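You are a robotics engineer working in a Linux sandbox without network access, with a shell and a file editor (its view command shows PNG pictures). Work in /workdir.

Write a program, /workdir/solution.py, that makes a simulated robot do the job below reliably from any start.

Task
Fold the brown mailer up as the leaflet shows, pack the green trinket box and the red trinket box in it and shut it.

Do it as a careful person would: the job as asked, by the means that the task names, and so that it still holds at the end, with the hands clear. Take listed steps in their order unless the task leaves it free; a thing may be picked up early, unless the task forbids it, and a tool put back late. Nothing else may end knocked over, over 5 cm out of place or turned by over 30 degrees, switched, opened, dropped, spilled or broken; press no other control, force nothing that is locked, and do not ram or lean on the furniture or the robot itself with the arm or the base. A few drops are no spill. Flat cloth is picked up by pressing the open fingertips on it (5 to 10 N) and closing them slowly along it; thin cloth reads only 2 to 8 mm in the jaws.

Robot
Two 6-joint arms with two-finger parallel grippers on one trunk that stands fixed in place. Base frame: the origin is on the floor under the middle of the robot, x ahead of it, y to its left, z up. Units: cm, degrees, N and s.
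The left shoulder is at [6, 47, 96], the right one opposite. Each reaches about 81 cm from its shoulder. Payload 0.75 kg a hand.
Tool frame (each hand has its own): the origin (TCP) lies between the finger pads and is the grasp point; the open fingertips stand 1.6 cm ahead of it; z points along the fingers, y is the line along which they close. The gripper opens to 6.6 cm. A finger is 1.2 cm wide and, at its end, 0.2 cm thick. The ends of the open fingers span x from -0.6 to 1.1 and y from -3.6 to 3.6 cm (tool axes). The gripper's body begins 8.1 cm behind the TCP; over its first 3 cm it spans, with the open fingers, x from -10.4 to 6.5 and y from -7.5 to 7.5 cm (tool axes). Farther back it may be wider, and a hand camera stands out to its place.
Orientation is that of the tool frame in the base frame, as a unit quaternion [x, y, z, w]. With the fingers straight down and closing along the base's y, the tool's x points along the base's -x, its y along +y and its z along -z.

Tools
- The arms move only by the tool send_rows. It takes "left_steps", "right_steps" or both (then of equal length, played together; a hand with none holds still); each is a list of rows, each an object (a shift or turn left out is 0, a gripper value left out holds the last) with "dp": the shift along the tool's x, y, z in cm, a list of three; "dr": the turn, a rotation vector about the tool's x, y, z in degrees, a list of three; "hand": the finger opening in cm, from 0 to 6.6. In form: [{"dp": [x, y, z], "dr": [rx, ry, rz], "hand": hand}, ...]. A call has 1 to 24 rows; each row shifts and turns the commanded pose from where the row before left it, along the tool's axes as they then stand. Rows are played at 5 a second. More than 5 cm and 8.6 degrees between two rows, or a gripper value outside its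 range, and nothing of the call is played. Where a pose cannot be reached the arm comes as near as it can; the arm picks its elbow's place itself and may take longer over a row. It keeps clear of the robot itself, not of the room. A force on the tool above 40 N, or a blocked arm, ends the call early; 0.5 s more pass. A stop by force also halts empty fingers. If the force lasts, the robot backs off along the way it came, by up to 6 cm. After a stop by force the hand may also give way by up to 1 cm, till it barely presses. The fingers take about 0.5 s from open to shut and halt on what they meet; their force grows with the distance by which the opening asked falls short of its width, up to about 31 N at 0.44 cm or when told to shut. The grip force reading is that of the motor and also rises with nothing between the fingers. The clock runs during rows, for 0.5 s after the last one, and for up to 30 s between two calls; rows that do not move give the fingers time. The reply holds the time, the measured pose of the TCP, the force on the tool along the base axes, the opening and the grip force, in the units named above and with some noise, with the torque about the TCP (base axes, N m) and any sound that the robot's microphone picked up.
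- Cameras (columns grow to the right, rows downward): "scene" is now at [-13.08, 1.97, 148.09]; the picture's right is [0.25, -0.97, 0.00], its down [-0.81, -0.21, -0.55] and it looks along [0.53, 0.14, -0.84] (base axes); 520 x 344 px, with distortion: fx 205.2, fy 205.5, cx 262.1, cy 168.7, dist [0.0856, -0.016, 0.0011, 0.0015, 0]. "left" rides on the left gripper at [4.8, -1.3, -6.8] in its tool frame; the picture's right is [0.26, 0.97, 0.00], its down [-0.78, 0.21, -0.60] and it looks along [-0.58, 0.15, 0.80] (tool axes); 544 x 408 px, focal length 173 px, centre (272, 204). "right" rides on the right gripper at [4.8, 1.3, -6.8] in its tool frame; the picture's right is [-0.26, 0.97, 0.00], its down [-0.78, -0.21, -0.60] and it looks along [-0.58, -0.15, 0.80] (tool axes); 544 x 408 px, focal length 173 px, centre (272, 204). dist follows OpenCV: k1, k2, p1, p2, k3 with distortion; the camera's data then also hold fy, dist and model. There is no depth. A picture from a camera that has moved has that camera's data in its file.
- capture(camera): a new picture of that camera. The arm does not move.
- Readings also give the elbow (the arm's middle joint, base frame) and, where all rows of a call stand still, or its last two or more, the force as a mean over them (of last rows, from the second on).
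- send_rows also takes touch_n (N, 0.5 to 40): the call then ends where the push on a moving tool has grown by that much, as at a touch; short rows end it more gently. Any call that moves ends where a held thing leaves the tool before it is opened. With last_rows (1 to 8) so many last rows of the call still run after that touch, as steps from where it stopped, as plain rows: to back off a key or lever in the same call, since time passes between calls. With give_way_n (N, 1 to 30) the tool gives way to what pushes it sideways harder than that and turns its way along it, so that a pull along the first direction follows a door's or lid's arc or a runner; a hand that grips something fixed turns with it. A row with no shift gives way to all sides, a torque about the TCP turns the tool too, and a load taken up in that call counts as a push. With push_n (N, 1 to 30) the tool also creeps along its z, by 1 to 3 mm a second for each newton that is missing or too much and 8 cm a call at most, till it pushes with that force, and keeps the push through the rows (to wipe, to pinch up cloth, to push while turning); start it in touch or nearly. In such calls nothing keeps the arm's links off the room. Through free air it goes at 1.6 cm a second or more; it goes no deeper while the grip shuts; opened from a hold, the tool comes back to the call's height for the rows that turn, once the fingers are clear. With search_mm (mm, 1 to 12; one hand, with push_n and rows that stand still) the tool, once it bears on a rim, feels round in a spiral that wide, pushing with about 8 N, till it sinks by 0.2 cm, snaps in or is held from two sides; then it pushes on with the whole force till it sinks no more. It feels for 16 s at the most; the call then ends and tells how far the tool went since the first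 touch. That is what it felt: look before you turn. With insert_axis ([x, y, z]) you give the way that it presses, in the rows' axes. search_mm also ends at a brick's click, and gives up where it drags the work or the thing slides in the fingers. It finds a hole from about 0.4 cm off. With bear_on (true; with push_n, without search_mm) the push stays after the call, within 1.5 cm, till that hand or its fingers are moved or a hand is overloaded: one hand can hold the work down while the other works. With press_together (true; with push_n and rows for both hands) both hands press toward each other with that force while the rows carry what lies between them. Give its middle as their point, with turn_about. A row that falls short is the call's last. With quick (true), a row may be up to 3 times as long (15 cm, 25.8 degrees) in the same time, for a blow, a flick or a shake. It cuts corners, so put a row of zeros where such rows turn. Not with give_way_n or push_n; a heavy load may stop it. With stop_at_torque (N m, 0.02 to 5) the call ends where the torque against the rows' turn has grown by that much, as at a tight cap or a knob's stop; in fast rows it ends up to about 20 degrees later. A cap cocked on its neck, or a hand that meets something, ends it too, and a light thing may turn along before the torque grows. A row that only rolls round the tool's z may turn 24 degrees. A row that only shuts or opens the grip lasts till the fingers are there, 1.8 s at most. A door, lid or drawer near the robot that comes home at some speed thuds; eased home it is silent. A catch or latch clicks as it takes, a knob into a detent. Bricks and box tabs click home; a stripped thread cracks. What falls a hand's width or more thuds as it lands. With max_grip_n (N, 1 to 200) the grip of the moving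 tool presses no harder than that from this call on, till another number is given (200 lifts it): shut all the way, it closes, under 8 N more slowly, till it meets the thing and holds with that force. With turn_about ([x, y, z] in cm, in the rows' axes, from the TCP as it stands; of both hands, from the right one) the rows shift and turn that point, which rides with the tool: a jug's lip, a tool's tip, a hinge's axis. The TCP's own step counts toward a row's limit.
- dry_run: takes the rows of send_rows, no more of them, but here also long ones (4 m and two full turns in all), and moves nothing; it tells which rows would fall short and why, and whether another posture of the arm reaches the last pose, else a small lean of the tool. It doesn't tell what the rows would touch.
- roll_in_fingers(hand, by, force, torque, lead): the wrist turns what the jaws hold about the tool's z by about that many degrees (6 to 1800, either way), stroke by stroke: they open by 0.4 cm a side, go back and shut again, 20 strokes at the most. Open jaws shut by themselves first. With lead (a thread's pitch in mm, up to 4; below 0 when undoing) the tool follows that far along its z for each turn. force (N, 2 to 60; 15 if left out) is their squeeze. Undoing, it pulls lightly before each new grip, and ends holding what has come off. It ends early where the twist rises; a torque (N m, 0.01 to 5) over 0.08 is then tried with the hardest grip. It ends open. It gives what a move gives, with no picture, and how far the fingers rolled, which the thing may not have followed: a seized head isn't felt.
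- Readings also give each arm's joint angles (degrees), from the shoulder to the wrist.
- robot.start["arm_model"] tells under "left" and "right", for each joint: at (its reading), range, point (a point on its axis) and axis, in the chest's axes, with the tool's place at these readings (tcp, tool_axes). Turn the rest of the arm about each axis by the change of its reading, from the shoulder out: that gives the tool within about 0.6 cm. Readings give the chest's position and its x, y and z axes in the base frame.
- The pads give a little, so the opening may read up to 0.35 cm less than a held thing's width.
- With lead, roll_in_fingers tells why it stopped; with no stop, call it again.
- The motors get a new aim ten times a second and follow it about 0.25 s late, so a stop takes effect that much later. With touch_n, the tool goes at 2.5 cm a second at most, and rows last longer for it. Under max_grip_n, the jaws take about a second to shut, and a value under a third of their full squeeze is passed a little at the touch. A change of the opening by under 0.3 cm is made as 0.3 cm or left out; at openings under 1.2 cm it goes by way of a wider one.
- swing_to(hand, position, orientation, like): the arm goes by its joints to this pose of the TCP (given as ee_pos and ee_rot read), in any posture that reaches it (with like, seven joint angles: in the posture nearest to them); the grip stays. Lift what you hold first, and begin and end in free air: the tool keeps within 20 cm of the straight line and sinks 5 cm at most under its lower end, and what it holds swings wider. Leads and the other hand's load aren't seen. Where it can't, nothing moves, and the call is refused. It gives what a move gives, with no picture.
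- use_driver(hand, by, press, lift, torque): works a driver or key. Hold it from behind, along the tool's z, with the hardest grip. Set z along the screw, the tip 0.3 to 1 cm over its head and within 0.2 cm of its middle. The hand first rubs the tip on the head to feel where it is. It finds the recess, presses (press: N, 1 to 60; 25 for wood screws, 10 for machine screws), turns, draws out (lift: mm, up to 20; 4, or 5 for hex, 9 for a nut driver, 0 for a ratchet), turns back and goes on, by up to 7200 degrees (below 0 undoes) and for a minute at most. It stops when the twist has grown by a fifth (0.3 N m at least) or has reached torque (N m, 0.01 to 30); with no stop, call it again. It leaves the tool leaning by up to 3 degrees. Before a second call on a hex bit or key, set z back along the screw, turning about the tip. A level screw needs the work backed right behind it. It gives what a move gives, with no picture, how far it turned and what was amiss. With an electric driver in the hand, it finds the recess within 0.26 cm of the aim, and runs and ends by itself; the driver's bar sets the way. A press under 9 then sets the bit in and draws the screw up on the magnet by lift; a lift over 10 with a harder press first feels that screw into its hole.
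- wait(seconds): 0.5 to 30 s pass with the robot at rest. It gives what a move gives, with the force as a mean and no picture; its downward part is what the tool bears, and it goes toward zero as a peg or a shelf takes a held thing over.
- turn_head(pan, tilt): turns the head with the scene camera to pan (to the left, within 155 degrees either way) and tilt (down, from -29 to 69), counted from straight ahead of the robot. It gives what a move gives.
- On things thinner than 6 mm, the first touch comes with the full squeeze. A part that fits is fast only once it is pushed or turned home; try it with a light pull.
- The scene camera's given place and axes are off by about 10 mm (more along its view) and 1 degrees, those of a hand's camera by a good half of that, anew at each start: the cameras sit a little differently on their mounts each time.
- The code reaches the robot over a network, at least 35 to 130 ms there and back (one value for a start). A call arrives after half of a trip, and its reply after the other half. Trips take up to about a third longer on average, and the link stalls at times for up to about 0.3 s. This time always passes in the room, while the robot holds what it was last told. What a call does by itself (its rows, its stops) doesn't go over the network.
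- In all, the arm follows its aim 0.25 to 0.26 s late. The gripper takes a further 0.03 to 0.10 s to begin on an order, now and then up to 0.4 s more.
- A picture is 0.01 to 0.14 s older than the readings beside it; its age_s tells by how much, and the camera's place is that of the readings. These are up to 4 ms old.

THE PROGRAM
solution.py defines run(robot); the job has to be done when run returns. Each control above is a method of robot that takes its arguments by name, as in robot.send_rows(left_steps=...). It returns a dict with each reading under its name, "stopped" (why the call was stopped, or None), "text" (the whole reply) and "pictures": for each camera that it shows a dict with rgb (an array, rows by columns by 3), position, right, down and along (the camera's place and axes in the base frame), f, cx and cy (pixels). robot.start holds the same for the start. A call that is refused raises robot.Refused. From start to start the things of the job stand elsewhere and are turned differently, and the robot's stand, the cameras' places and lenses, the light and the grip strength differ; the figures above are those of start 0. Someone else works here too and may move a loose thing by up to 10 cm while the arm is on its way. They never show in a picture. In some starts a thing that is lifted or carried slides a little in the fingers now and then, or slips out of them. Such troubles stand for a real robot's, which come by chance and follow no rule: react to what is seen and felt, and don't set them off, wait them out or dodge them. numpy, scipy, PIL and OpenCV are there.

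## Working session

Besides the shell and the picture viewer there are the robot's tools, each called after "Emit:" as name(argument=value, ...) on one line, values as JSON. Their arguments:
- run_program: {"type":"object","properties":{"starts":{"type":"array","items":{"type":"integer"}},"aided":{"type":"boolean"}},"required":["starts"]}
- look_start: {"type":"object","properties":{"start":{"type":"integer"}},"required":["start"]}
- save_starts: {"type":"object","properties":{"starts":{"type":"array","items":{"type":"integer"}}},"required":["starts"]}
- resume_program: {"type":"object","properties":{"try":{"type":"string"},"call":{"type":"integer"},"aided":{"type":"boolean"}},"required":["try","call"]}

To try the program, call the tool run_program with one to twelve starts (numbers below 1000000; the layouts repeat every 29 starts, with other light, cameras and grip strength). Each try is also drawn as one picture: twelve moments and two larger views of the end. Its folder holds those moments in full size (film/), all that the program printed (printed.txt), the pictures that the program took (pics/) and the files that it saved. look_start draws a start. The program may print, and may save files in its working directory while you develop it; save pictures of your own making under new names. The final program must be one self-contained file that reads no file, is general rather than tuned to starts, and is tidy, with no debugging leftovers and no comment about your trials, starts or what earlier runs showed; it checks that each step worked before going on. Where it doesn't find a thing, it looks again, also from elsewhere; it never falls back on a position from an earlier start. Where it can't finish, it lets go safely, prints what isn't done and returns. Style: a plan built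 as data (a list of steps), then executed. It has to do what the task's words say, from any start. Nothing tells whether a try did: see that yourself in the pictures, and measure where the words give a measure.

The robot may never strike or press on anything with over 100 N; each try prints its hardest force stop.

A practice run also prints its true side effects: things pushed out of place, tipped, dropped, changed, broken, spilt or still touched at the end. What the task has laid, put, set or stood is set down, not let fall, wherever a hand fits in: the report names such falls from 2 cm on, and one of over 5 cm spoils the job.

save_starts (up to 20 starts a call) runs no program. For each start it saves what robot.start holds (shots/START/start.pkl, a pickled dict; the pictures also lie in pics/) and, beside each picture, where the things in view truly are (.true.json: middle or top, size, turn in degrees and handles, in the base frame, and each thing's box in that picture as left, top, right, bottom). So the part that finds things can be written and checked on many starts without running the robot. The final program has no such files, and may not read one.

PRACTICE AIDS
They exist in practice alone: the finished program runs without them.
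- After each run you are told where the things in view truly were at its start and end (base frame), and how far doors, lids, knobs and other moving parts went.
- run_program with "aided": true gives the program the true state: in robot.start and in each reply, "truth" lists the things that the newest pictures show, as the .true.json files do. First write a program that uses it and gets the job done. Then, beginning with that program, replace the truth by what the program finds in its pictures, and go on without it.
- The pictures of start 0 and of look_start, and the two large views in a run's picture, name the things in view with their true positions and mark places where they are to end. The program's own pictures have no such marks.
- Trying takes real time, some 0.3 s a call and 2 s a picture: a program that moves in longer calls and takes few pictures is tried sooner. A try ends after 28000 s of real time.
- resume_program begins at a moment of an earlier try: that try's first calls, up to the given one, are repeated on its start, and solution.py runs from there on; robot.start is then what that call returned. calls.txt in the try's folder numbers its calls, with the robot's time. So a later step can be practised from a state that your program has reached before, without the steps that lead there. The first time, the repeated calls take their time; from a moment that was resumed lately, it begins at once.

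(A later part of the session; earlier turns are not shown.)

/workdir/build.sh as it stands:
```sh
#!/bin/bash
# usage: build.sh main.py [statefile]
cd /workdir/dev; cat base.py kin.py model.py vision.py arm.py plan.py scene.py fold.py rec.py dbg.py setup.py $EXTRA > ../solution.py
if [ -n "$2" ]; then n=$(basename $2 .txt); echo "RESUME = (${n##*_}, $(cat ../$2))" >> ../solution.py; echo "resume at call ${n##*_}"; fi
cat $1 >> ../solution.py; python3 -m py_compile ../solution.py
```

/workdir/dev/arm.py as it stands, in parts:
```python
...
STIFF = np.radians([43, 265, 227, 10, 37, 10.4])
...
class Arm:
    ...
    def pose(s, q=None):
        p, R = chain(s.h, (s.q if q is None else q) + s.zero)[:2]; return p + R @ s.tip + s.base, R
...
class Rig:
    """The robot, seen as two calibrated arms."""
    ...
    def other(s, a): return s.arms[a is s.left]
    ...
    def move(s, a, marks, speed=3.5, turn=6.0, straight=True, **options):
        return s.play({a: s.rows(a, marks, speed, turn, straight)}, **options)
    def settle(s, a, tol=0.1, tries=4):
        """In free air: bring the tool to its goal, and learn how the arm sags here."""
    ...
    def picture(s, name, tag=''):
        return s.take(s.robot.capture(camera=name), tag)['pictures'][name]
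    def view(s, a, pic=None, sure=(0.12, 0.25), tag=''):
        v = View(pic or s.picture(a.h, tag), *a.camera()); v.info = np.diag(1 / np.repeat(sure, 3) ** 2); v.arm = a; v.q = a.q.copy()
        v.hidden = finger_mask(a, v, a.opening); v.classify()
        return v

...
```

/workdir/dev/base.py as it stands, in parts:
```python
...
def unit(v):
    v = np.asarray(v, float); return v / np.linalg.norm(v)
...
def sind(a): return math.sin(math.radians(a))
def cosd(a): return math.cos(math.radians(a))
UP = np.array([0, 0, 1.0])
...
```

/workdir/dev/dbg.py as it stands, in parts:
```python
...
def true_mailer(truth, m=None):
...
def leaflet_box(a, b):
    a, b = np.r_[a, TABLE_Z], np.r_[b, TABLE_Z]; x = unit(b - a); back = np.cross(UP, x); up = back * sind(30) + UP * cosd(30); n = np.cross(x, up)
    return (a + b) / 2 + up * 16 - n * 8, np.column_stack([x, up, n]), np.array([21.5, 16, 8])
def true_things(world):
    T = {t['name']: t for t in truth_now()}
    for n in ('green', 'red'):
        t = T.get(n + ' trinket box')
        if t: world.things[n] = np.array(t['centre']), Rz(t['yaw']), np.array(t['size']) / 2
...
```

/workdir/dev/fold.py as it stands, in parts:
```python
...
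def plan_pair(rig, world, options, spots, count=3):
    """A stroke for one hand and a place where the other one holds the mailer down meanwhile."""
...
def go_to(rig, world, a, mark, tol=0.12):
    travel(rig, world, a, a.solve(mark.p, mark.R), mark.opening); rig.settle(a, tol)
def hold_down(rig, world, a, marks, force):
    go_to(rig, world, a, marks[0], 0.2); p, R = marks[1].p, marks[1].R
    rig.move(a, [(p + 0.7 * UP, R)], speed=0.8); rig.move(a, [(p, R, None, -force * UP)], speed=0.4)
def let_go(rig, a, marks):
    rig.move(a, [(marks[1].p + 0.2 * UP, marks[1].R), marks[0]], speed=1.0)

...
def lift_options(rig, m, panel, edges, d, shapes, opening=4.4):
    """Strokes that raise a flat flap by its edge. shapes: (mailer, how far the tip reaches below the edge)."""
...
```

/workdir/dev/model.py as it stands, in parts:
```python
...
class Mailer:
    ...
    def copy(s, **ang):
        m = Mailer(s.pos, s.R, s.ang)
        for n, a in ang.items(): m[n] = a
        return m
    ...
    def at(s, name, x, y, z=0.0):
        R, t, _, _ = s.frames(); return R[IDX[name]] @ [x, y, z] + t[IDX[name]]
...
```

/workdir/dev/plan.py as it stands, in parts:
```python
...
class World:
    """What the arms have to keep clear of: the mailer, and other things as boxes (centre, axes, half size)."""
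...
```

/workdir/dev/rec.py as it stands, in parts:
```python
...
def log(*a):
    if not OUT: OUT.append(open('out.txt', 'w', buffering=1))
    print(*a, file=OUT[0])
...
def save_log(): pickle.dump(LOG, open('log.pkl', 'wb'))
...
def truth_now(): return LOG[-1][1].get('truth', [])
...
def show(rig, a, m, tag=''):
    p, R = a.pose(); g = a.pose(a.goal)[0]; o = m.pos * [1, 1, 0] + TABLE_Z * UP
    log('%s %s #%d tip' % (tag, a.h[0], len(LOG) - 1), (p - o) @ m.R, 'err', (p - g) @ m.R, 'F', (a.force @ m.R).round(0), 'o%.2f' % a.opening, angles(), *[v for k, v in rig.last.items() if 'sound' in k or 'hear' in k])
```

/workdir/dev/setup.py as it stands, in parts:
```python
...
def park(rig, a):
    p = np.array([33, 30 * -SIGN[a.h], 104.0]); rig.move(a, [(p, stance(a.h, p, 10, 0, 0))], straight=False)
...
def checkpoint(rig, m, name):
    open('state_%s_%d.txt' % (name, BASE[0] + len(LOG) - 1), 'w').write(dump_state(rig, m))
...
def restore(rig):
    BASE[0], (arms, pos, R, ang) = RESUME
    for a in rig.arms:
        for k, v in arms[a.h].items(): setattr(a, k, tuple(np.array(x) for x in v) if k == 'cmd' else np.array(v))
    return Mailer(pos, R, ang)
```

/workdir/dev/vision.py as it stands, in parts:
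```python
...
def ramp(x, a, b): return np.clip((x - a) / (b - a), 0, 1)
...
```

```bash
cd /workdir; cat > dev/e8.py <<'EOF'
def lift(rig, w, a, marks, hinge, d, N, speed=0.5):
    m = w.m; go_to(rig, w, a, marks[0]); R = marks[1].R
    rig.move(a, [(marks[1].p + 0.6 * UP, R)], speed=0.8); rig.settle(a); show(rig, a, m, 'near')
    rig.move(a, [(marks[1].p, R, None, -3 * UP)], speed=0.3); show(rig, a, m, 'land')
    dz = (a.pose()[0] - marks[1].p)[2] * UP; log(dz)
    rig.move(a, [(marks[1].p + dz, R, None, 1.0 * d - 1.0 * UP), (marks[2].p + dz, R, None, N * d - 0.5 * UP)], speed=0.2); show(rig, a, m, 'push')
    for k in marks[3:]:
        t = k.m[hinge]; load = N * (d * cosd(t) - UP * sind(t)) * ramp(t, 80, 40)
        rig.move(a, [(k.p + dz, R, None, load)], speed=speed); rig.picture('scene'); show(rig, a, m, 'arc%d' % t)
def run(robot):
    try:
        rig = Rig(robot); m = restore(rig); w = World(m); rig.picture('scene'); true_things(w); w.things['leaflet'] = leaflet_box((36.9, 46.2), (75, 28.5))
        D = lambda x, y, z: m.R @ np.array([x, y, z], float)
        spots = [(0.1 * (abs(x) > 0), x, y) for x in (-5, 0, 5) for y in (-3, 0, 3)]
        for x in rig.arms: park(rig, x)
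        d = D(0, -1, 0); shapes = [(m.copy(B=a), deep) for a, deep in ((0, 0), (3, 0), (6, 0), (12, 0), (20, 0), (30, 0), (40, 0), (50, 0.2), (60, 0.6), (70, 1.0), (80, 1.5), (90, 1.5))]
        a, marks, hold = plan_pair(rig, w, list(lift_options(rig, m, 'T', [(0, 0, 26.7), (0.1, -3.5, 26.7), (0.1, 3.5, 26.7)], d, shapes)), spots)
        b = rig.other(a)
        hold_down(rig, w, b, hold, 14); show(rig, b, m, 'hold')
        lift(rig, w, a, marks, 'B', d, 2.0); R = marks[1].R
        rig.view(a)
        rig.move(a, [marks[-2], marks[-3], (marks[-4].p + 5 * UP, R)], speed=1); rig.picture('scene'); show(rig, a, m, 'back')
        robot.wait(seconds=10); rig.picture('scene'); show(rig, a, m, 'later')
    finally:
        save_log()
EOF
./build.sh e8.py runs/007_start4/state_cal_35.txt
```

```text
resume at call 35
```

Emit:
resume_program(try="007_start4", call=35, aided=true)

```text
start 4: the program ran to its end; ended at 127 s after 49 calls; force stops 0; side effects: parcel is still touched; picture: runs/011_start4/film.png
truly, at the start (base frame, cm): brown mailer middle [36.8, 13.6, 74.1], turned -76.0 degrees; green trinket box middle [57.3, -11.4, 75.7], turned 76.0 degrees; brown mailer inside top [37.2, 13.7, 74.3], turned -76.0 degrees; red trinket box middle [59.2, -4.3, 75.7], turned 76.0 degrees; brown mailer front wall middle [28.8, 11.6, 74.1], turned to 0.0 degrees (shut 90.0, open 0.0); brown mailer left front ear middle [26.4, 21.8, 74.1], turned to -0.0 degrees (shut 90.0, open 0.0); brown mailer left outer wall middle [34.2, 24.3, 74.1], turned to -0.0 degrees (shut 90.0, open 0.0); brown mailer left wall top middle [33.5, 27.2, 74.1], turned to 0.0 degrees (shut 90.0, open 0.0); brown mailer left inner wall middle [32.8, 30.0, 74.1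], turned to 0.0 degrees (shut 90.0, open 0.0); brown mailer back wall middle [44.9, 15.6, 74.1], turned to -0.0 degrees (shut 90.0, open 0.0); brown mailer left back ear middle [42.3, 25.7, 74.1], turned to 0.0 degrees (shut 90.0, open 0.0); brown mailer right front ear middle [31.4, 1.5, 74.1], turned to -0.0 degrees (shut 90.0, open 0.0); brown mailer right outer wall middle [39.5, 2.9, 74.1], turned to -0.0 degrees (shut 90.0, open 0.0); brown mailer right wall top middle [40.2, 0.0, 74.1], turned to 0.0 degrees (shut 90.0, open 0.0); brown mailer right back ear middle [47.3, 5.4, 74.1], turned to 0.0 degrees (shut 90.0, open 0.0); brown mailer lid middle [52.8, 17.5, 74.1], turned to -0.0 degrees (shut 90.0, open 0.0)
truly, at the end (base frame, cm): brown mailer middle [36.8, 13.6, 74.1], turned -76.0 degrees; green trinket box middle [57.3, -11.4, 75.7], turned 76.0 degrees; brown mailer inside top [37.1, 13.7, 74.3], turned -76.0 degrees; red trinket box middle [59.2, -4.3, 75.7], turned 76.0 degrees; brown mailer right front ear middle [31.4, 1.4, 74.2], turned to 0.0 degrees (shut 90.0, open 0.0); brown mailer right outer wall middle [39.5, 2.9, 74.1], turned to 0.0 degrees (shut 90.0, open 0.0); brown mailer front wall middle [28.7, 11.6, 74.2], turned to 0.1 degrees (shut 90.0, open 0.0); brown mailer right wall top middle [40.2, 0.0, 74.2], turned to -0.0 degrees (shut 90.0, open 0.0); brown mailer right inner wall middle [40.9, -2.8, 74.2], turned to -0.0 degrees (shut 90.0, open 0.0); brown mailer right back ear middle [47.2, 5.5, 74.2], turned to 0.0 degrees (shut 90.0, open 0.0); brown mailer back wall middle [44.8, 15.7, 74.2], turned to 1.2 degrees (shut 90.0, open 0.0); brown mailer left front ear middle [26.3, 21.7, 74.2], turned to -0.0 degrees (shut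 90.0, open 0.0); brown mailer left outer wall middle [34.0, 24.3, 74.2], turned to 0.0 degrees (shut 90.0, open 0.0); brown mailer left wall top middle [33.3, 27.2, 74.2], turned to -0.0 degrees (shut 90.0, open 0.0); brown mailer left back ear middle [42.1, 25.8, 74.2], turned to -0.0 degrees (shut 90.0, open 0.0); brown mailer right lid wing middle [55.0, 8.8, 74.6], turned to -0.0 degrees (shut 90.0, open 0.0)
truly, parts that move: brown mailer front wall turns from 90 (shut) to 0 (open) degrees: 0 at the start, 0 to 0.1 on the way, 0.1 at the end; brown mailer left front ear turns from 90 (shut) to 0 (open) degrees: -0 at the start, -0 to -0 on the way, -0 at the end; brown mailer left outer wall turns from 90 (shut) to 0 (open) degrees: -0 at the start, -0 to -0 on the way, 0 at the end; brown mailer left wall top turns from 90 (shut) to 0 (open) degrees: 0 at the start, 0 to 0 on the way, -0 at the end; brown mailer left inner wall turns from 90 (shut) to 0 (open) degrees: 0 at the start, 0 to 0 on the way, 0 at the end; brown mailer back wall turns from 90 (shut) to 0 (open) degrees: -0 at the start, -0 to 16.3 on the way, 1.2 at the end; brown mailer left back ear turns from 90 (shut) to 0 (open) degrees: 0 at the start, 0 to 0 on the way, -0 at the end; brown mailer right front ear turns from 90 (shut) to 0 (open) degrees: -0 at the start, -0 to -0 on the way, 0 at the end
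```

```bash
cd /workdir; cat runs/011_start4/out.txt
```

```text
plan left cost 0.67 gaps 1.00 1.00 z [ 0.21 -0.12 -0.97] x [0.98 0.   0.21] hold [ 5.   -3.    0.33] [-0.17  0.17 -0.97]
hold r #9 tip [ 5.27 -3.24  0.39] err [ 0.27 -0.24 -0.09] F [-0. -1. 17.] o0.00  | [36.8, 13.6, 74.1] -76.0 t0
near l #20 tip [-3.69 24.79  0.83] err [-0.11 -0.24 -0.24] F [ 0. -1. -2.] o4.39  | [36.8, 13.6, 74.1] -76.0 t0
land l #21 tip [-3.76 24.95  0.59] err [-0.18 -0.08  0.11] F [-4. -5.  8.] o4.37  | [36.8, 13.6, 74.1] -76.0 t0
[0.   0.   0.11]
push l #22 tip [-3.58 24.54  0.65] err [-0.    0.01  0.06] F [ 3.  7. -2.] o4.45  | [36.8, 13.6, 74.1] -76.0 t0
arc3 l #24 tip [-3.65 24.44  1.27] err [-0.08 -0.06 -0.42] F [ 2. 10. -2.] o4.50 B=1 L=1 | [36.8, 13.6, 74.1] -76.0 t0
arc6 l #26 tip [-3.73 24.35  2.37] err [-0.15 -0.07 -0.41] F [ 5. 13. -2.] o4.47 B=3 L=3 | [36.8, 13.6, 74.1] -76.0 t0
arc12 l #28 tip [-3.76 24.02  4.53] err [-0.18 -0.08 -0.44] F [ 4.  9. -2.] o4.47 B=6 L=6 T=1 | [36.8, 13.6, 74.1] -76.0 t0
arc20 l #30 tip [-3.77 23.23  7.41] err [-0.2  -0.08 -0.38] F [ 4. 10. -1.] o4.45 B=10 L=10 T=3 | [36.8, 13.6, 74.1] -76.0 t0
arc30 l #32 tip [-3.8  21.73 10.62] err [-0.22 -0.05 -0.51] F [ 4. 10. -1.] o4.45 B=16 L=15 T=4 | [36.8, 13.6, 74.1] -76.0 t0
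arc40 l #34 tip [-3.14 18.95 13.59] err [ 0.44 -0.74 -0.56] F [ 5.  6. -1.] o4.39 B=1 L=2 | [36.8, 13.6, 74.1] -76.0 t0
arc50 l #36 tip [-3.27 16.65 16.15] err [ 0.26 -0.45 -0.42] F [ 4.  7. -0.] o4.39 B=1 L=2 | [36.8, 13.6, 74.1] -76.0 t0
arc60 l #38 tip [-3.39 13.78 18.09] err [ 0.07 -0.27 -0.22] F [4. 5. 0.] o4.39 B=1 L=2 | [36.8, 13.6, 74.1] -76.0 t0
arc70 l #40 tip [-3.38 10.75 19.33] err [-0.01  0.06 -0.16] F [3. 5. 0.] o4.39 B=1 | [36.8, 13.6, 74.1] -76.0 t0
arc80 l #42 tip [-3.64  7.16 20.1 ] err [-0.06  0.15  0.14] F [ 4.  5. -0.] o4.39 B=1 | [36.8, 13.6, 74.1] -76.0 t0
arc90 l #44 tip [-3.62  3.75 20.47] err [-0.04  0.13  0.19] F [5. 4. 0.] o4.39 B=1 | [36.8, 13.6, 74.1] -76.0 t0
back l #47 tip [-3.36 13.82 23.17] err [ 0.09 -0.23 -0.02] F [-4. -5. -2.] o4.39 B=1 | [36.8, 13.6, 74.1] -76.0 t0
later l #48 tip [-3.36 13.82 23.17] err [ 0.09 -0.23 -0.02] F [-4. -5. -2.] o4.39 B=1 | [36.8, 13.6, 74.1] -76.0 t0
```

```bash
cd /workdir
cat >> dev/fold.py <<'EOF'
def drive(rig, a, p, R, load, along, tol=0.1, tries=7):
    """Bring the tool to p against a load, from behind, without overshooting."""
    aim = a.pose(a.goal)[0]
    for _ in range(tries):
        miss = p - a.pose()[0]
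        if miss @ along < tol: return True
        aim = aim + miss * (0.75 if miss @ along > 0.35 else 1.0)
        if not rig.move(a, [(aim, R, None, load)], speed=0.6): return False
        show(rig, a, WORLD[0].m, 'drive')
    return False
WORLD = []
EOF
cat > dev/e8.py <<'EOF'
def lift(rig, w, a, marks, loads, d, speed=0.5, tag=None):
    m = w.m; go_to(rig, w, a, marks[0]); R = marks[1].R
    rig.move(a, [(marks[1].p + 0.6 * UP, R)], speed=0.8); rig.settle(a); show(rig, a, m, 'near')
    rig.move(a, [(marks[1].p, R, None, -3 * UP)], speed=0.3); show(rig, a, m, 'land')
    dz = (a.pose()[0] - marks[1].p)[2] * UP; log(dz)
    rig.move(a, [(marks[1].p + dz, R, None, 1.5 * d - 1.5 * UP), (marks[2].p + dz, R, None, loads[0] - 1.5 * UP)], speed=0.2); show(rig, a, m, 'push')
    todo = [(k.p + dz, R, None, f) for k, f in zip(marks[3:-1], loads[1:-1])]
    for part in (todo[:4], todo[4:7], todo[7:]):
        if part: rig.move(a, part, speed=speed); rig.picture('scene'); show(rig, a, m, 'arc')
    drive(rig, a, marks[-1].p + dz, R, loads[-2], unit(marks[-1].p - marks[-2].p)); rig.picture('scene'); rig.view(a); show(rig, a, m, 'end')
    rig.move(a, [(k.p + dz, R, None, f * t) for k, f, t in zip(marks[-2:-6:-1], loads[-2:-6:-1], (0.5, 0, 0, 0))], speed=speed); rig.picture('scene'); show(rig, a, m, 'back')
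    rig.move(a, [(a.pose(a.goal)[0] + 4 * UP, R)], speed=1); rig.robot.wait(seconds=10); rig.picture('scene'); show(rig, a, m, 'later')
def run(robot):
    try:
        rig = Rig(robot); m = restore(rig); w = World(m); WORLD.append(w); rig.picture('scene'); true_things(w); w.things['leaflet'] = leaflet_box((36.9, 46.2), (75, 28.5))
        D = lambda x, y, z: m.R @ np.array([x, y, z], float)
        spots = [(0.1 * (abs(x) > 0), x, y) for x in (-5, 0, 5) for y in (-3, 0, 3)]
        for x in rig.arms: park(rig, x)
        d = D(0, -1, 0); bend = lambda b: m.copy(B=b, L=min(b, 14), T=min(b, 14) / 4)
        shapes = [(bend(b), deep) for b, deep in ((0, 0), (2, 0), (5, 0), (10, 0), (16, 0), (25, 0), (35, 0.1), (45, 0.4), (55, 0.9), (65, 1.4), (75, 1.8), (85, 2), (95, 2), (105, 2))]
        a, marks, hold = plan_pair(rig, w, list(lift_options(rig, m, 'T', [(0, 0, 26.7), (0.1, -3.5, 26.7), (0.1, 3.5, 26.7)], d, shapes)), spots)
        b = rig.other(a); loads = []
        for s, _ in shapes:
            r = unit(s.at('T', 0, 26.7) - s.at('B', 0, 5.65)); t = np.cross(D(1, 0, 0), r); loads.append(-r * 5 * ramp(s['B'], 60, 25) + t * 0.8 * ramp(s['B'], 0, 15))
        hold_down(rig, w, b, hold, 20); show(rig, b, m, 'hold')
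        lift(rig, w, a, marks, loads, d, 1.5)
        let_go(rig, b, hold); w.m = true_mailer(truth_now()); w.m.pos, w.m.R = m.pos, m.R; checkpoint(rig, w.m, 'B')
    finally:
        save_log()
EOF
./build.sh e8.py runs/007_start4/state_cal_35.txt
```

```text
resume at call 35
```

Emit:
resume_program(try="007_start4", call=35, aided=true)

```text
start 4: the program ran to its end; ended at 123 s after 37 calls; force stops 0; side effects: none; picture: runs/012_start4/film.png
truly, at the start (base frame, cm): brown mailer middle [36.8, 13.6, 74.1], turned -76.0 degrees; green trinket box middle [57.3, -11.4, 75.7], turned 76.0 degrees; brown mailer inside top [37.2, 13.7, 74.3], turned -76.0 degrees; red trinket box middle [59.2, -4.3, 75.7], turned 76.0 degrees; brown mailer front wall middle [28.8, 11.6, 74.1], turned to 0.0 degrees (shut 90.0, open 0.0); brown mailer left front ear middle [26.4, 21.8, 74.1], turned to -0.0 degrees (shut 90.0, open 0.0); brown mailer left outer wall middle [34.2, 24.3, 74.1], turned to -0.0 degrees (shut 90.0, open 0.0); brown mailer left wall top middle [33.5, 27.2, 74.1], turned to 0.0 degrees (shut 90.0, open 0.0); brown mailer left inner wall middle [32.8, 30.0, 74.1], turned to 0.0 degrees (shut 90.0, open 0.0); brown mailer back wall middle [44.9, 15.6, 74.1], turned to -0.0 degrees (shut 90.0, open 0.0); brown mailer left back ear middle [42.3, 25.7, 74.1], turned to 0.0 degrees (shut 90.0, open 0.0); brown mailer right front ear middle [31.4, 1.5, 74.1], turned to -0.0 degrees (shut 90.0, open 0.0); brown mailer right outer wall middle [39.5, 2.9, 74.1], turned to -0.0 degrees (shut 90.0, open 0.0); brown mailer right wall top middle [40.2, 0.0, 74.1], turned to 0.0 degrees (shut 90.0, open 0.0); brown mailer right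 back ear middle [47.3, 5.4, 74.1], turned to 0.0 degrees (shut 90.0, open 0.0); brown mailer lid middle [52.8, 17.5, 74.1], turned to -0.0 degrees (shut 90.0, open 0.0)
truly, at the end (base frame, cm): brown mailer middle [36.3, 13.7, 74.2], turned -73.0 degrees; green trinket box middle [57.3, -11.4, 75.7], turned 76.0 degrees; brown mailer inside top [36.7, 13.8, 74.3], turned -73.0 degrees; red trinket box middle [59.2, -4.3, 75.7], turned 76.0 degrees; brown mailer right front ear middle [31.6, 1.3, 74.2], turned to 0.1 degrees (shut 90.0, open 0.0); brown mailer right outer wall middle [39.5, 3.2, 74.2], turned to 0.1 degrees (shut 90.0, open 0.0); brown mailer front wall middle [28.4, 11.2, 74.2], turned to 0.1 degrees (shut 90.0, open 0.0); brown mailer right wall top middle [40.4, 0.3, 74.2], turned to -0.0 degrees (shut 90.0, open 0.0); brown mailer right inner wall middle [41.3, -2.5, 74.2], turned to -0.0 degrees (shut 90.0, open 0.0); brown mailer right back ear middle [47.2, 6.1, 74.2], turned to 0.0 degrees (shut 90.0, open 0.0); brown mailer back wall middle [44.2, 16.1, 74.2], turned to -0.0 degrees (shut 90.0, open 0.0); brown mailer left front ear middle [25.4, 21.3, 74.2], turned to -0.0 degrees (shut 90.0, open 0.0); brown mailer left outer wall middle [33.1, 24.2, 74.2], turned to 0.8 degrees (shut 90.0, open 0.0); brown mailer left wall top middle [32.2, 27.0, 74.2], turned to -0.1 degrees (shut 90.0, open 0.0); brown mailer left back ear middle [41.0, 26.1, 74.2], turned to 0.0 degrees (shut 90.0, open 0.0); brown mailer right lid wing middle [54.8, 9.8, 74.2], turned to 0.0 degrees (shut 90.0, open 0.0)
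truly, parts that move: brown mailer front wall turns from 90 (shut) to 0 (open) degrees: 0 at the start, 0 to 0.1 on the way, 0.1 at the end; brown mailer left front ear turns from 90 (shut) to 0 (open) degrees: -0 at the start, -0 to -0 on the way, -0 at the end; brown mailer left outer wall turns from 90 (shut) to 0 (open) degrees: -0 at the start, -0 to 1 on the way, 0.8 at the end; brown mailer left wall top turns from 90 (shut) to 0 (open) degrees: 0 at the start, -0.1 to 0 on the way, -0.1 at the end; brown mailer left inner wall turns from 90 (shut) to 0 (open) degrees: 0 at the start, 0 to 0 on the way, 0 at the end; brown mailer back wall turns from 90 (shut) to 0 (open) degrees: -0 at the start, -0 to -0 on the way, -0 at the end; brown mailer left back ear turns from 90 (shut) to 0 (open) degrees: 0 at the start, 0 to 0 on the way, 0 at the end; brown mailer right front ear turns from 90 (shut) to 0 (open) degrees: -0 at the start, -0 to 0.1 on the way, 0.1 at the end
```

```bash
cd /workdir; cat runs/012_start4/out.txt
```

```text
plan left cost 5.01 gaps 1.00 -0.24 z [ 0.21 -0.12 -0.97] x [0.98 0.   0.21] hold [ 5.   -3.    0.46] [-0.12  0.45 -0.88]
hold r #9 tip [ 5.11 -3.56  0.55] err [ 0.11 -0.56 -0.05] F [-1.  3. 20.] o0.00  | [36.8, 13.5, 74.1] -76.0 t0
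near l #18 tip [-3.6  25.01  1.08] err [-0.03 -0.02  0.01] F [-0.  1. -2.] o4.39  | [36.8, 13.5, 74.1] -76.0 t0
land l #19 tip [-3.72 25.25  0.65] err [-0.14  0.22  0.17] F [1. 0. 2.] o4.39  | [36.8, 13.5, 74.1] -76.0 t0
[0.   0.   0.17]
push l #20 tip [-2.8  23.84  0.71] err [ 0.78 -0.69  0.06] F [ 4. 13. -3.] o4.50  | [36.3, 13.6, 74.1] -73.0 t0
arc l #22 tip [-1.44 19.62 10.13] err [ 2.14 -2.51 -0.13] F [ 5.  8. -1.] o4.39  | [36.2, 13.6, 74.1] -73.0 t0
arc l #24 tip [-2.74 14.29 17.83] err [ 0.76 -0.87  0.1 ] F [ 4.  5. -1.] o4.39 lo=1 | [36.2, 13.6, 74.1] -73.0 t0
arc l #26 tip [-3.12 -1.92 19.78] err [ 0.46 -0.43  0.72] F [4. 3. 0.] o4.39 lo=1 | [36.2, 13.6, 74.1] -73.0 t0
drive l #27 tip [-3.48 -3.85 18.39] err [ 0.43 -0.35  0.72] F [ 4.  3. -0.] o4.39 lo=1 | [36.2, 13.6, 74.1] -73.0 t0
drive l #28 tip [-3.52 -4.35 18.09] err [ 0.47 -0.3   0.78] F [ 4.  4. -1.] o4.39 lo=1 | [36.2, 13.6, 74.1] -73.0 t0
drive l #29 tip [-3.66 -4.53 17.96] err [ 0.38 -0.24  0.82] F [ 4.  3. -1.] o4.39 lo=1 | [36.2, 13.6, 74.1] -73.0 t0
end l #31 tip [-3.66 -4.53 17.96] err [ 0.38 -0.24  0.82] F [ 4.  3. -1.] o4.39 lo=1 | [36.2, 13.6, 74.1] -73.0 t0
back l #33 tip [-3.41  8.19 20.4 ] err [ 0.17 -0.2   0.71] F [-3. -3. -1.] o4.39 lo=1 | [36.2, 13.6, 74.1] -73.0 t0
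later l #35 tip [-3.34  8.23 24.28] err [ 0.24 -0.16  0.59] F [-1.  0. -2.] o4.39 lo=1 | [36.2, 13.6, 74.1] -73.0 t0
```

```bash
cd /workdir; ls -la . dev runs | head -120
```

```text
.:
total 100
drwxr-xr-x  9 agent agent  4096 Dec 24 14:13 .
drwxr-xr-x 22 root  root   4096 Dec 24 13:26 ..
drwxr-xr-x  2 agent agent  4096 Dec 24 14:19 __pycache__
-rwxr-xr-x  1 agent agent   386 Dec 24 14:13 build.sh
drwxr-xr-x  2 agent agent  4096 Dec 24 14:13 dev
drwxr-xr-x  2 agent agent  4096 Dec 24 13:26 pics
drwxr-xr-x 15 agent agent  4096 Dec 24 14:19 runs
drwxr-xr-x 31 agent agent  4096 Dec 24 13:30 shots
-rw-r--r--  1 agent agent 53618 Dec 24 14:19 solution.py
drwxr-xr-x  3 agent agent  4096 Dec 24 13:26 start0
drwxr-xr-x  2 agent agent  4096 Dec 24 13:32 view

dev:
total 280
drwxr-xr-x 2 agent agent   4096 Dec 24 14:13 .
drwxr-xr-x 9 agent agent   4096 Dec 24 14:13 ..
-rw-r--r-- 1 agent agent  12011 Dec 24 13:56 arm.py
-rw-r--r-- 1 agent agent   1286 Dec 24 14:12 base.py
-rw-r--r-- 1 agent agent 106475 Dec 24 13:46 cal.pkl
-rw-r--r-- 1 agent agent   2643 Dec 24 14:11 dbg.py
-rw-r--r-- 1 agent agent   1265 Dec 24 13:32 e1.py
-rw-r--r-- 1 agent agent    937 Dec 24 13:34 e2.py
-rw-r--r-- 1 agent agent   1605 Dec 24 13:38 e3.py
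-rw-r--r-- 1 agent agent   1780 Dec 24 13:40 e4.py
-rw-r--r-- 1 agent agent    240 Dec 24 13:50 e5.py
-rw-r--r-- 1 agent agent   2062 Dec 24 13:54 e6.py
-rw-r--r-- 1 agent agent   2309 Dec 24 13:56 e7.py
-rw-r--r-- 1 agent agent   2470 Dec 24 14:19 e8.py
-rw-r--r-- 1 agent agent   4256 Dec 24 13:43 fitfinger.py
-rw-r--r-- 1 agent agent   4267 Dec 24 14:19 fold.py
-rw-r--r-- 1 agent agent   1627 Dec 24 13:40 kin.py
-rw-r--r-- 1 agent agent    238 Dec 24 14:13 lib.py
-rw-r--r-- 1 agent agent   4740 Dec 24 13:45 model.py
-rw-r--r-- 1 agent agent    832 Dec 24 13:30 mont.py
-rw-r--r-- 1 agent agent   5125 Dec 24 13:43 mounts.pkl
-rw-r--r-- 1 agent agent   3341 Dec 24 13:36 outline.py
-rw-r--r-- 1 agent agent   8964 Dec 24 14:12 plan.py
-rw-r--r-- 1 agent agent   1465 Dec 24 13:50 rec.py
-rw-r--r-- 1 agent agent   1741 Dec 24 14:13 scene.py
-rw-r--r-- 1 agent agent   2538 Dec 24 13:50 setup.py
-rw-r--r-- 1 agent agent    881 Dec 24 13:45 t1.py
-rw-r--r-- 1 agent agent   1763 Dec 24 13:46 t2.py
-rw-r--r-- 1 agent agent   1511 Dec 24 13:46 t3.py
-rw-r--r-- 1 agent agent    687 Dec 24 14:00 t4.py
-rw-r--r-- 1 agent agent    768 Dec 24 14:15 t5.py
-rw-r--r-- 1 agent agent    420 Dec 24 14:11 t6.py
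-rw-r--r-- 1 agent agent    479 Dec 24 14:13 t7.py
-rw-r--r-- 1 agent agent   1155 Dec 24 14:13 t8.py
-rw-r--r-- 1 agent agent   2215 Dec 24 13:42 util.py
-rw-r--r-- 1 agent agent   7303 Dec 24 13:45 vision.py

runs:
total 60
drwxr-xr-x 15 agent agent 4096 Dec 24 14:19 .
drwxr-xr-x  9 agent agent 4096 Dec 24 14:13 ..
drwxr-xr-x  4 agent agent 4096 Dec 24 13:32 003_start10
drwxr-xr-x  4 agent agent 4096 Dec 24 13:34 004_start4
drwxr-xr-x  4 agent agent 4096 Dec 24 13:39 005_start4
drwxr-xr-x  4 agent agent 4096 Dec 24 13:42 006_start0
drwxr-xr-x  4 agent agent 4096 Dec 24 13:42 006_start21
drwxr-xr-x  4 agent agent 4096 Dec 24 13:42 006_start4
drwxr-xr-x  4 agent agent 4096 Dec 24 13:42 006_start7
drwxr-xr-x  4 agent agent 4096 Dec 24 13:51 007_start4
drwxr-xr-x  4 agent agent 4096 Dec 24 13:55 008_start4
drwxr-xr-x  4 agent agent 4096 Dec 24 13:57 009_start4
drwxr-xr-x  4 agent agent 4096 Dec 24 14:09 010_start4
drwxr-xr-x  4 agent agent 4096 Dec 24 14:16 011_start4
drwxr-xr-x  4 agent agent 4096 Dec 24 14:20 012_start4
```

```bash
cd /workdir/dev; wc -l *.py; cat build.sh; cat base.py kin.py model.py
```

```text
  183 arm.py
   28 base.py
   41 dbg.py
   23 e1.py
   16 e2.py
   28 e3.py
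   29 e4.py
    7 e5.py
   30 e6.py
   33 e7.py
   29 e8.py
   79 fitfinger.py
   67 fold.py
   25 kin.py
    4 lib.py
   77 model.py
   15 mont.py
   46 outline.py
  130 plan.py
   23 rec.py
   23 scene.py
   41 setup.py
   15 t1.py
   22 t2.py
   24 t3.py
   13 t4.py
   10 t5.py
    7 t6.py
   11 t7.py
   18 t8.py
   40 util.py
   96 vision.py
 1233 total
import functools
import math
import numpy as np
import cv2
from scipy.spatial.distance import cdist
from scipy.spatial.transform import Rotation as Rot

def unit(v):
    v = np.asarray(v, float); return v / np.linalg.norm(v)
def frame(z, y=None, x=None):
    z = unit(z)
    if y is not None:
        y = unit(np.asarray(y, float) - z * np.dot(y, z)); x = np.cross(y, z)
    else:
        x = unit(np.asarray(x, float) - z * np.dot(x, z)); y = np.cross(z, x)
    return np.column_stack([x, y, z])
def rv(R): return np.degrees(cv2.Rodrigues(np.ascontiguousarray(R))[0].ravel()) if 0 < np.trace(R) < 2.999 else Rot.from_matrix(R).as_rotvec(degrees=True)
def rot(v): return cv2.Rodrigues(np.radians(np.asarray(v, float)))[0]
def Rz(a): return rot([0, 0, a])
def ortho(M):
    u, _, vt = np.linalg.svd(M); return u @ vt
def sind(a): return math.sin(math.radians(a))
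def cosd(a): return math.cos(math.radians(a))
UP = np.array([0, 0, 1.0])
CAM_R = {'left': ortho(np.array([[0.26, 0.97, 0], [-0.78, 0.21, -0.6], [-0.58, 0.15, 0.8]]).T),
         'right': ortho(np.array([[-0.26, 0.97, 0], [-0.78, -0.21, -0.6], [-0.58, -0.15, 0.8]]).T)}
CAM_P = {'left': np.array([4.8, -1.3, -6.8]), 'right': np.array([4.8, 1.3, -6.8])}
SH = {'left': np.array([6, 47, 96.]), 'right': np.array([6, -47, 96.])}

SIGN = {'left': -1.0, 'right': 1.0}
R_TOOL = np.array([[0, 0, 1.], [0, 1, 0], [-1, 0, 0]])
UPPER, BEND, FORE, HAND = 30.594, 11.31, 30.0, 19.97
def _r(ax, a):
    c, s = math.cos(math.radians(a)), math.sin(math.radians(a))
    if ax == 0: return np.array([[1, 0, 0], [0, c, -s], [0, s, c]])
    if ax == 1: return np.array([[c, 0, s], [0, 1, 0], [-s, 0, c]])
    return np.array([[c, -s, 0], [s, c, 0], [0, 0, 1]])
def chain(h, q):
    s = SIGN[h]; A = _r(2, s * q[0]); B = A @ _r(1, q[1] + BEND); C = A @ _r(1, q[1] + q[2] - 90)
    D = C @ _r(0, s * q[3]); E = D @ _r(1, q[4]); F = E @ _r(0, s * q[5])
    el = SH[h] + UPPER * B[:, 2]; wr = el + FORE * C[:, 0]; p = wr + HAND * E[:, 0]
    axes = np.array([s * A[:, 2], A[:, 1], A[:, 1], s * C[:, 0], D[:, 1], s * E[:, 0]])
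    return p, F @ R_TOOL, axes, np.array([SH[h], SH[h], el, wr, wr, wr])
def ik(h, p, R):
    s = SIGN[h]; w = np.asarray(p) - HAND * R[:, 2] - SH[h]; r = math.hypot(w[0], w[1]); d = math.hypot(r, w[2])
    c = (d * d - UPPER ** 2 - FORE ** 2) / (2 * UPPER * FORE)
    if abs(c) > 1: return None
    e = math.acos(c); a = math.atan2(r, w[2]) - math.atan2(FORE * math.sin(e), UPPER + FORE * math.cos(e))
    head = math.degrees(math.atan2(w[1], w[0])); q1 = math.degrees(a) - BEND; q2 = math.degrees(e) + BEND
    W = (_r(2, head) @ _r(1, q1 + q2 - 90)).T @ R @ R_TOOL.T
    return np.array([s * head, q1, q2, s * math.degrees(math.atan2(W[1, 0], -W[2, 0])), math.degrees(math.acos(max(-1, min(1, W[0, 0])))), s * math.degrees(math.atan2(W[0, 1], W[0, 2]))])
def joints(rep, h):
    j = rep[h + '_joint angles']; return np.array(j[:2] + j[3:], float)

TABLE_Z, THICK = 74.0, 0.28
def _arc(cx, cy, r, a0, a1, n):
    return [(cx + r * math.cos(a), cy + r * math.sin(a)) for a in np.radians(np.linspace(a0, a1, n))]
def _sym(half):
    return half + [(-x, y) for x, y in half[::-1]]
def _panels():
    P = {'floor': (None, None, None, _sym([(8.33, -5.65), (8.33, 5.65)])),
         'F': ('floor', (0, -5.65), (-1, 0), _sym(_arc(0, -10.97, 1.0, 80, 0, 4) + [(8.05, -10.97), (8.05, -5.65)])),
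         'B': ('floor', (0, 5.65), (1, 0), _sym([(8.05, 5.65), (8.05, 10.94)])),
         'L': ('B', (0, 10.94), (1, 0), _sym([(7.22, 10.94), (7.22, 21.91)])),
         'T': ('L', (0, 21.91), (1, 0), _sym([(6.72, 21.91)] + _arc(4.85, 24.83, 1.87, 0, 90, 5)))}
    ear = [(8.0, 5.98), (12.9, 5.98), (13.35, 6.4), (13.35, 9.2), (10.8, 10.6), (8.0, 10.75)]
    tab = [(19.57, 1.9), (19.9, 2.05), (19.9, 3.8), (19.57, 3.95), (19.57, 5.08), (14.3, 5.35)]
    for side, s in (('l', -1), ('r', 1)):
        for name, parent, x, poly in (
                ('fe', 'F', 8.0, [(x, -y) for x, y in ear[::-1]]), ('be', 'B', 8.0, ear),
                ('o', 'floor', 8.33, [(8.33, -5.65), (9.0, -5.8), (13.63, -5.8), (13.63, 5.8), (9.0, 5.8), (8.33, 5.65)]),
                ('t', side + 'o', 13.63, [(13.63, -5.35), (14.3, -5.35), (14.3, 5.35), (13.63, 5.35)]),
                ('i', side + 't', 14.3, [(x, -y) for x, y in tab[::-1]] + tab),
                ('w', 'L', 7.2, [(7.2, 11.2), (8.3, 11.65), (9.5, 12.6), (10.5, 14.0), (11.6, 15.9), (11.6, 19.85), (7.2, 21.3)])):
            P[side + name] = (parent, (s * x, 0), (0, -s), [(s * u, v) for u, v in poly][::s])
    return P
PANELS = _panels()
NAMES = list(PANELS)
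IDX = {n: i for i, n in enumerate(NAMES)}
SLOTS = [[(sx * x, sy * y) for x, y in ((7.47, 1.8), (7.47, 4.2), (7.95, 4.2), (7.95, 1.8))][::sx * sy] for sx in (1, -1) for sy in (1, -1)]
LINEAGE = np.zeros((len(NAMES), len(NAMES)), bool)
for _n in NAMES[1:]:
    LINEAGE[IDX[_n]] = LINEAGE[IDX[PANELS[_n][0]]]; LINEAGE[IDX[_n], IDX[_n]] = True
def _rim(step=0.45):
    pts, out, owner = [], [], []
    for k, poly in [(IDX[n], PANELS[n][3]) for n in NAMES] + [(0, s) for s in SLOTS]:
        for a, b in zip(np.array(poly), np.roll(poly, -1, 0)):
            L = np.linalg.norm(b - a); n = int(L / step)
            for i in range(n if L > 0.5 else 0):
                pts.append(a + (b - a) * (i + 0.5) / n); out.append([(b - a)[1] / L, -(b - a)[0] / L]); owner.append(k)
    pts, out, n = np.array(pts), np.array(out), len(pts)
    face = np.repeat([1.0, -1.0], n)
    return np.c_[np.tile(pts, (2, 1)), face * THICK / 2], np.c_[np.tile(out, (2, 1)), 0 * face], face, np.tile(owner, 2)
RIM, RIM_OUT, RIM_FACE, RIM_OWNER = _rim()
LABELS = np.full((840, 840), -1, np.int16)
for _k, _poly in [(IDX[n], PANELS[n][3]) for n in NAMES] + [(-1, s) for s in SLOTS]:
    cv2.fillPoly(LABELS, [np.round((np.array(_poly) + [21, 13]) * 20 * 16).astype(np.int32)], _k, shift=4)

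class Mailer:
    """Place of the floor panel and the angle of each crease (0 is flat)."""
    def __init__(s, pos, R, ang=None):
        s.pos = np.array(pos, float); s.R = np.array(R, float); s.ang = np.zeros(len(NAMES)) if ang is None else np.array(ang, float)
    def copy(s, **ang):
        m = Mailer(s.pos, s.R, s.ang)
        for n, a in ang.items(): m[n] = a
        return m
    def __getitem__(s, n): return s.ang[IDX[n]]
    def __setitem__(s, n, a): s.ang[IDX[n]] = a
    @property
    def yaw(s): return math.degrees(math.atan2(s.R[1, 0], s.R[0, 0]))
    def frames(s):
        n = len(NAMES); R = np.zeros((n, 3, 3)); t = np.zeros((n, 3)); ax = np.zeros((n, 3)); pv = np.zeros((n, 3))
        R[0], t[0] = s.R, s.pos
        for k in range(1, n):
            parent, p, a, _ = PANELS[NAMES[k]]; j = IDX[parent]; p = np.array([*p, 0.0]); a = np.array([*a, 0.0])
            R[k] = R[j] @ (_r(0, a[0] * s.ang[k]) if a[0] else _r(1, a[1] * s.ang[k]))
            pv[k] = R[j] @ p + t[j]; t[k] = pv[k] - R[k] @ p; ax[k] = R[j] @ a
        return R, t, ax, pv
    def at(s, name, x, y, z=0.0):
        R, t, _, _ = s.frames(); return R[IDX[name]] @ [x, y, z] + t[IDX[name]]
    def __str__(s):
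        return ' '.join('%s=%.0f' % (n, s[n]) for n in NAMES[1:] if abs(s[n]) > 1.5) + ' | %s %.1f' % (s.pos, s.yaw)

def cast(frames, eye, rays):
    """Depth and number of the first panel that each ray meets."""
    R, t = frames[:2]; o = np.einsum('kji,kj->ki', R, eye - t); d = np.einsum('kji,nj->kni', R, rays)
    z = -o[:, None, 2] / np.where(abs(d[..., 2]) < 1e-9, 1e-9, d[..., 2])
    u = np.clip((o[:, None, :2] + d[..., :2] * z[..., None] + [21, 13]) * 20 + 0.5, 0, 839).astype(int)
    z = np.where((LABELS[u[..., 1], u[..., 0]] == np.arange(len(R))[:, None]) & (z > 0), z, np.inf)
    return z.min(0), z.argmin(0)cat: build.sh: No such file or directory
```

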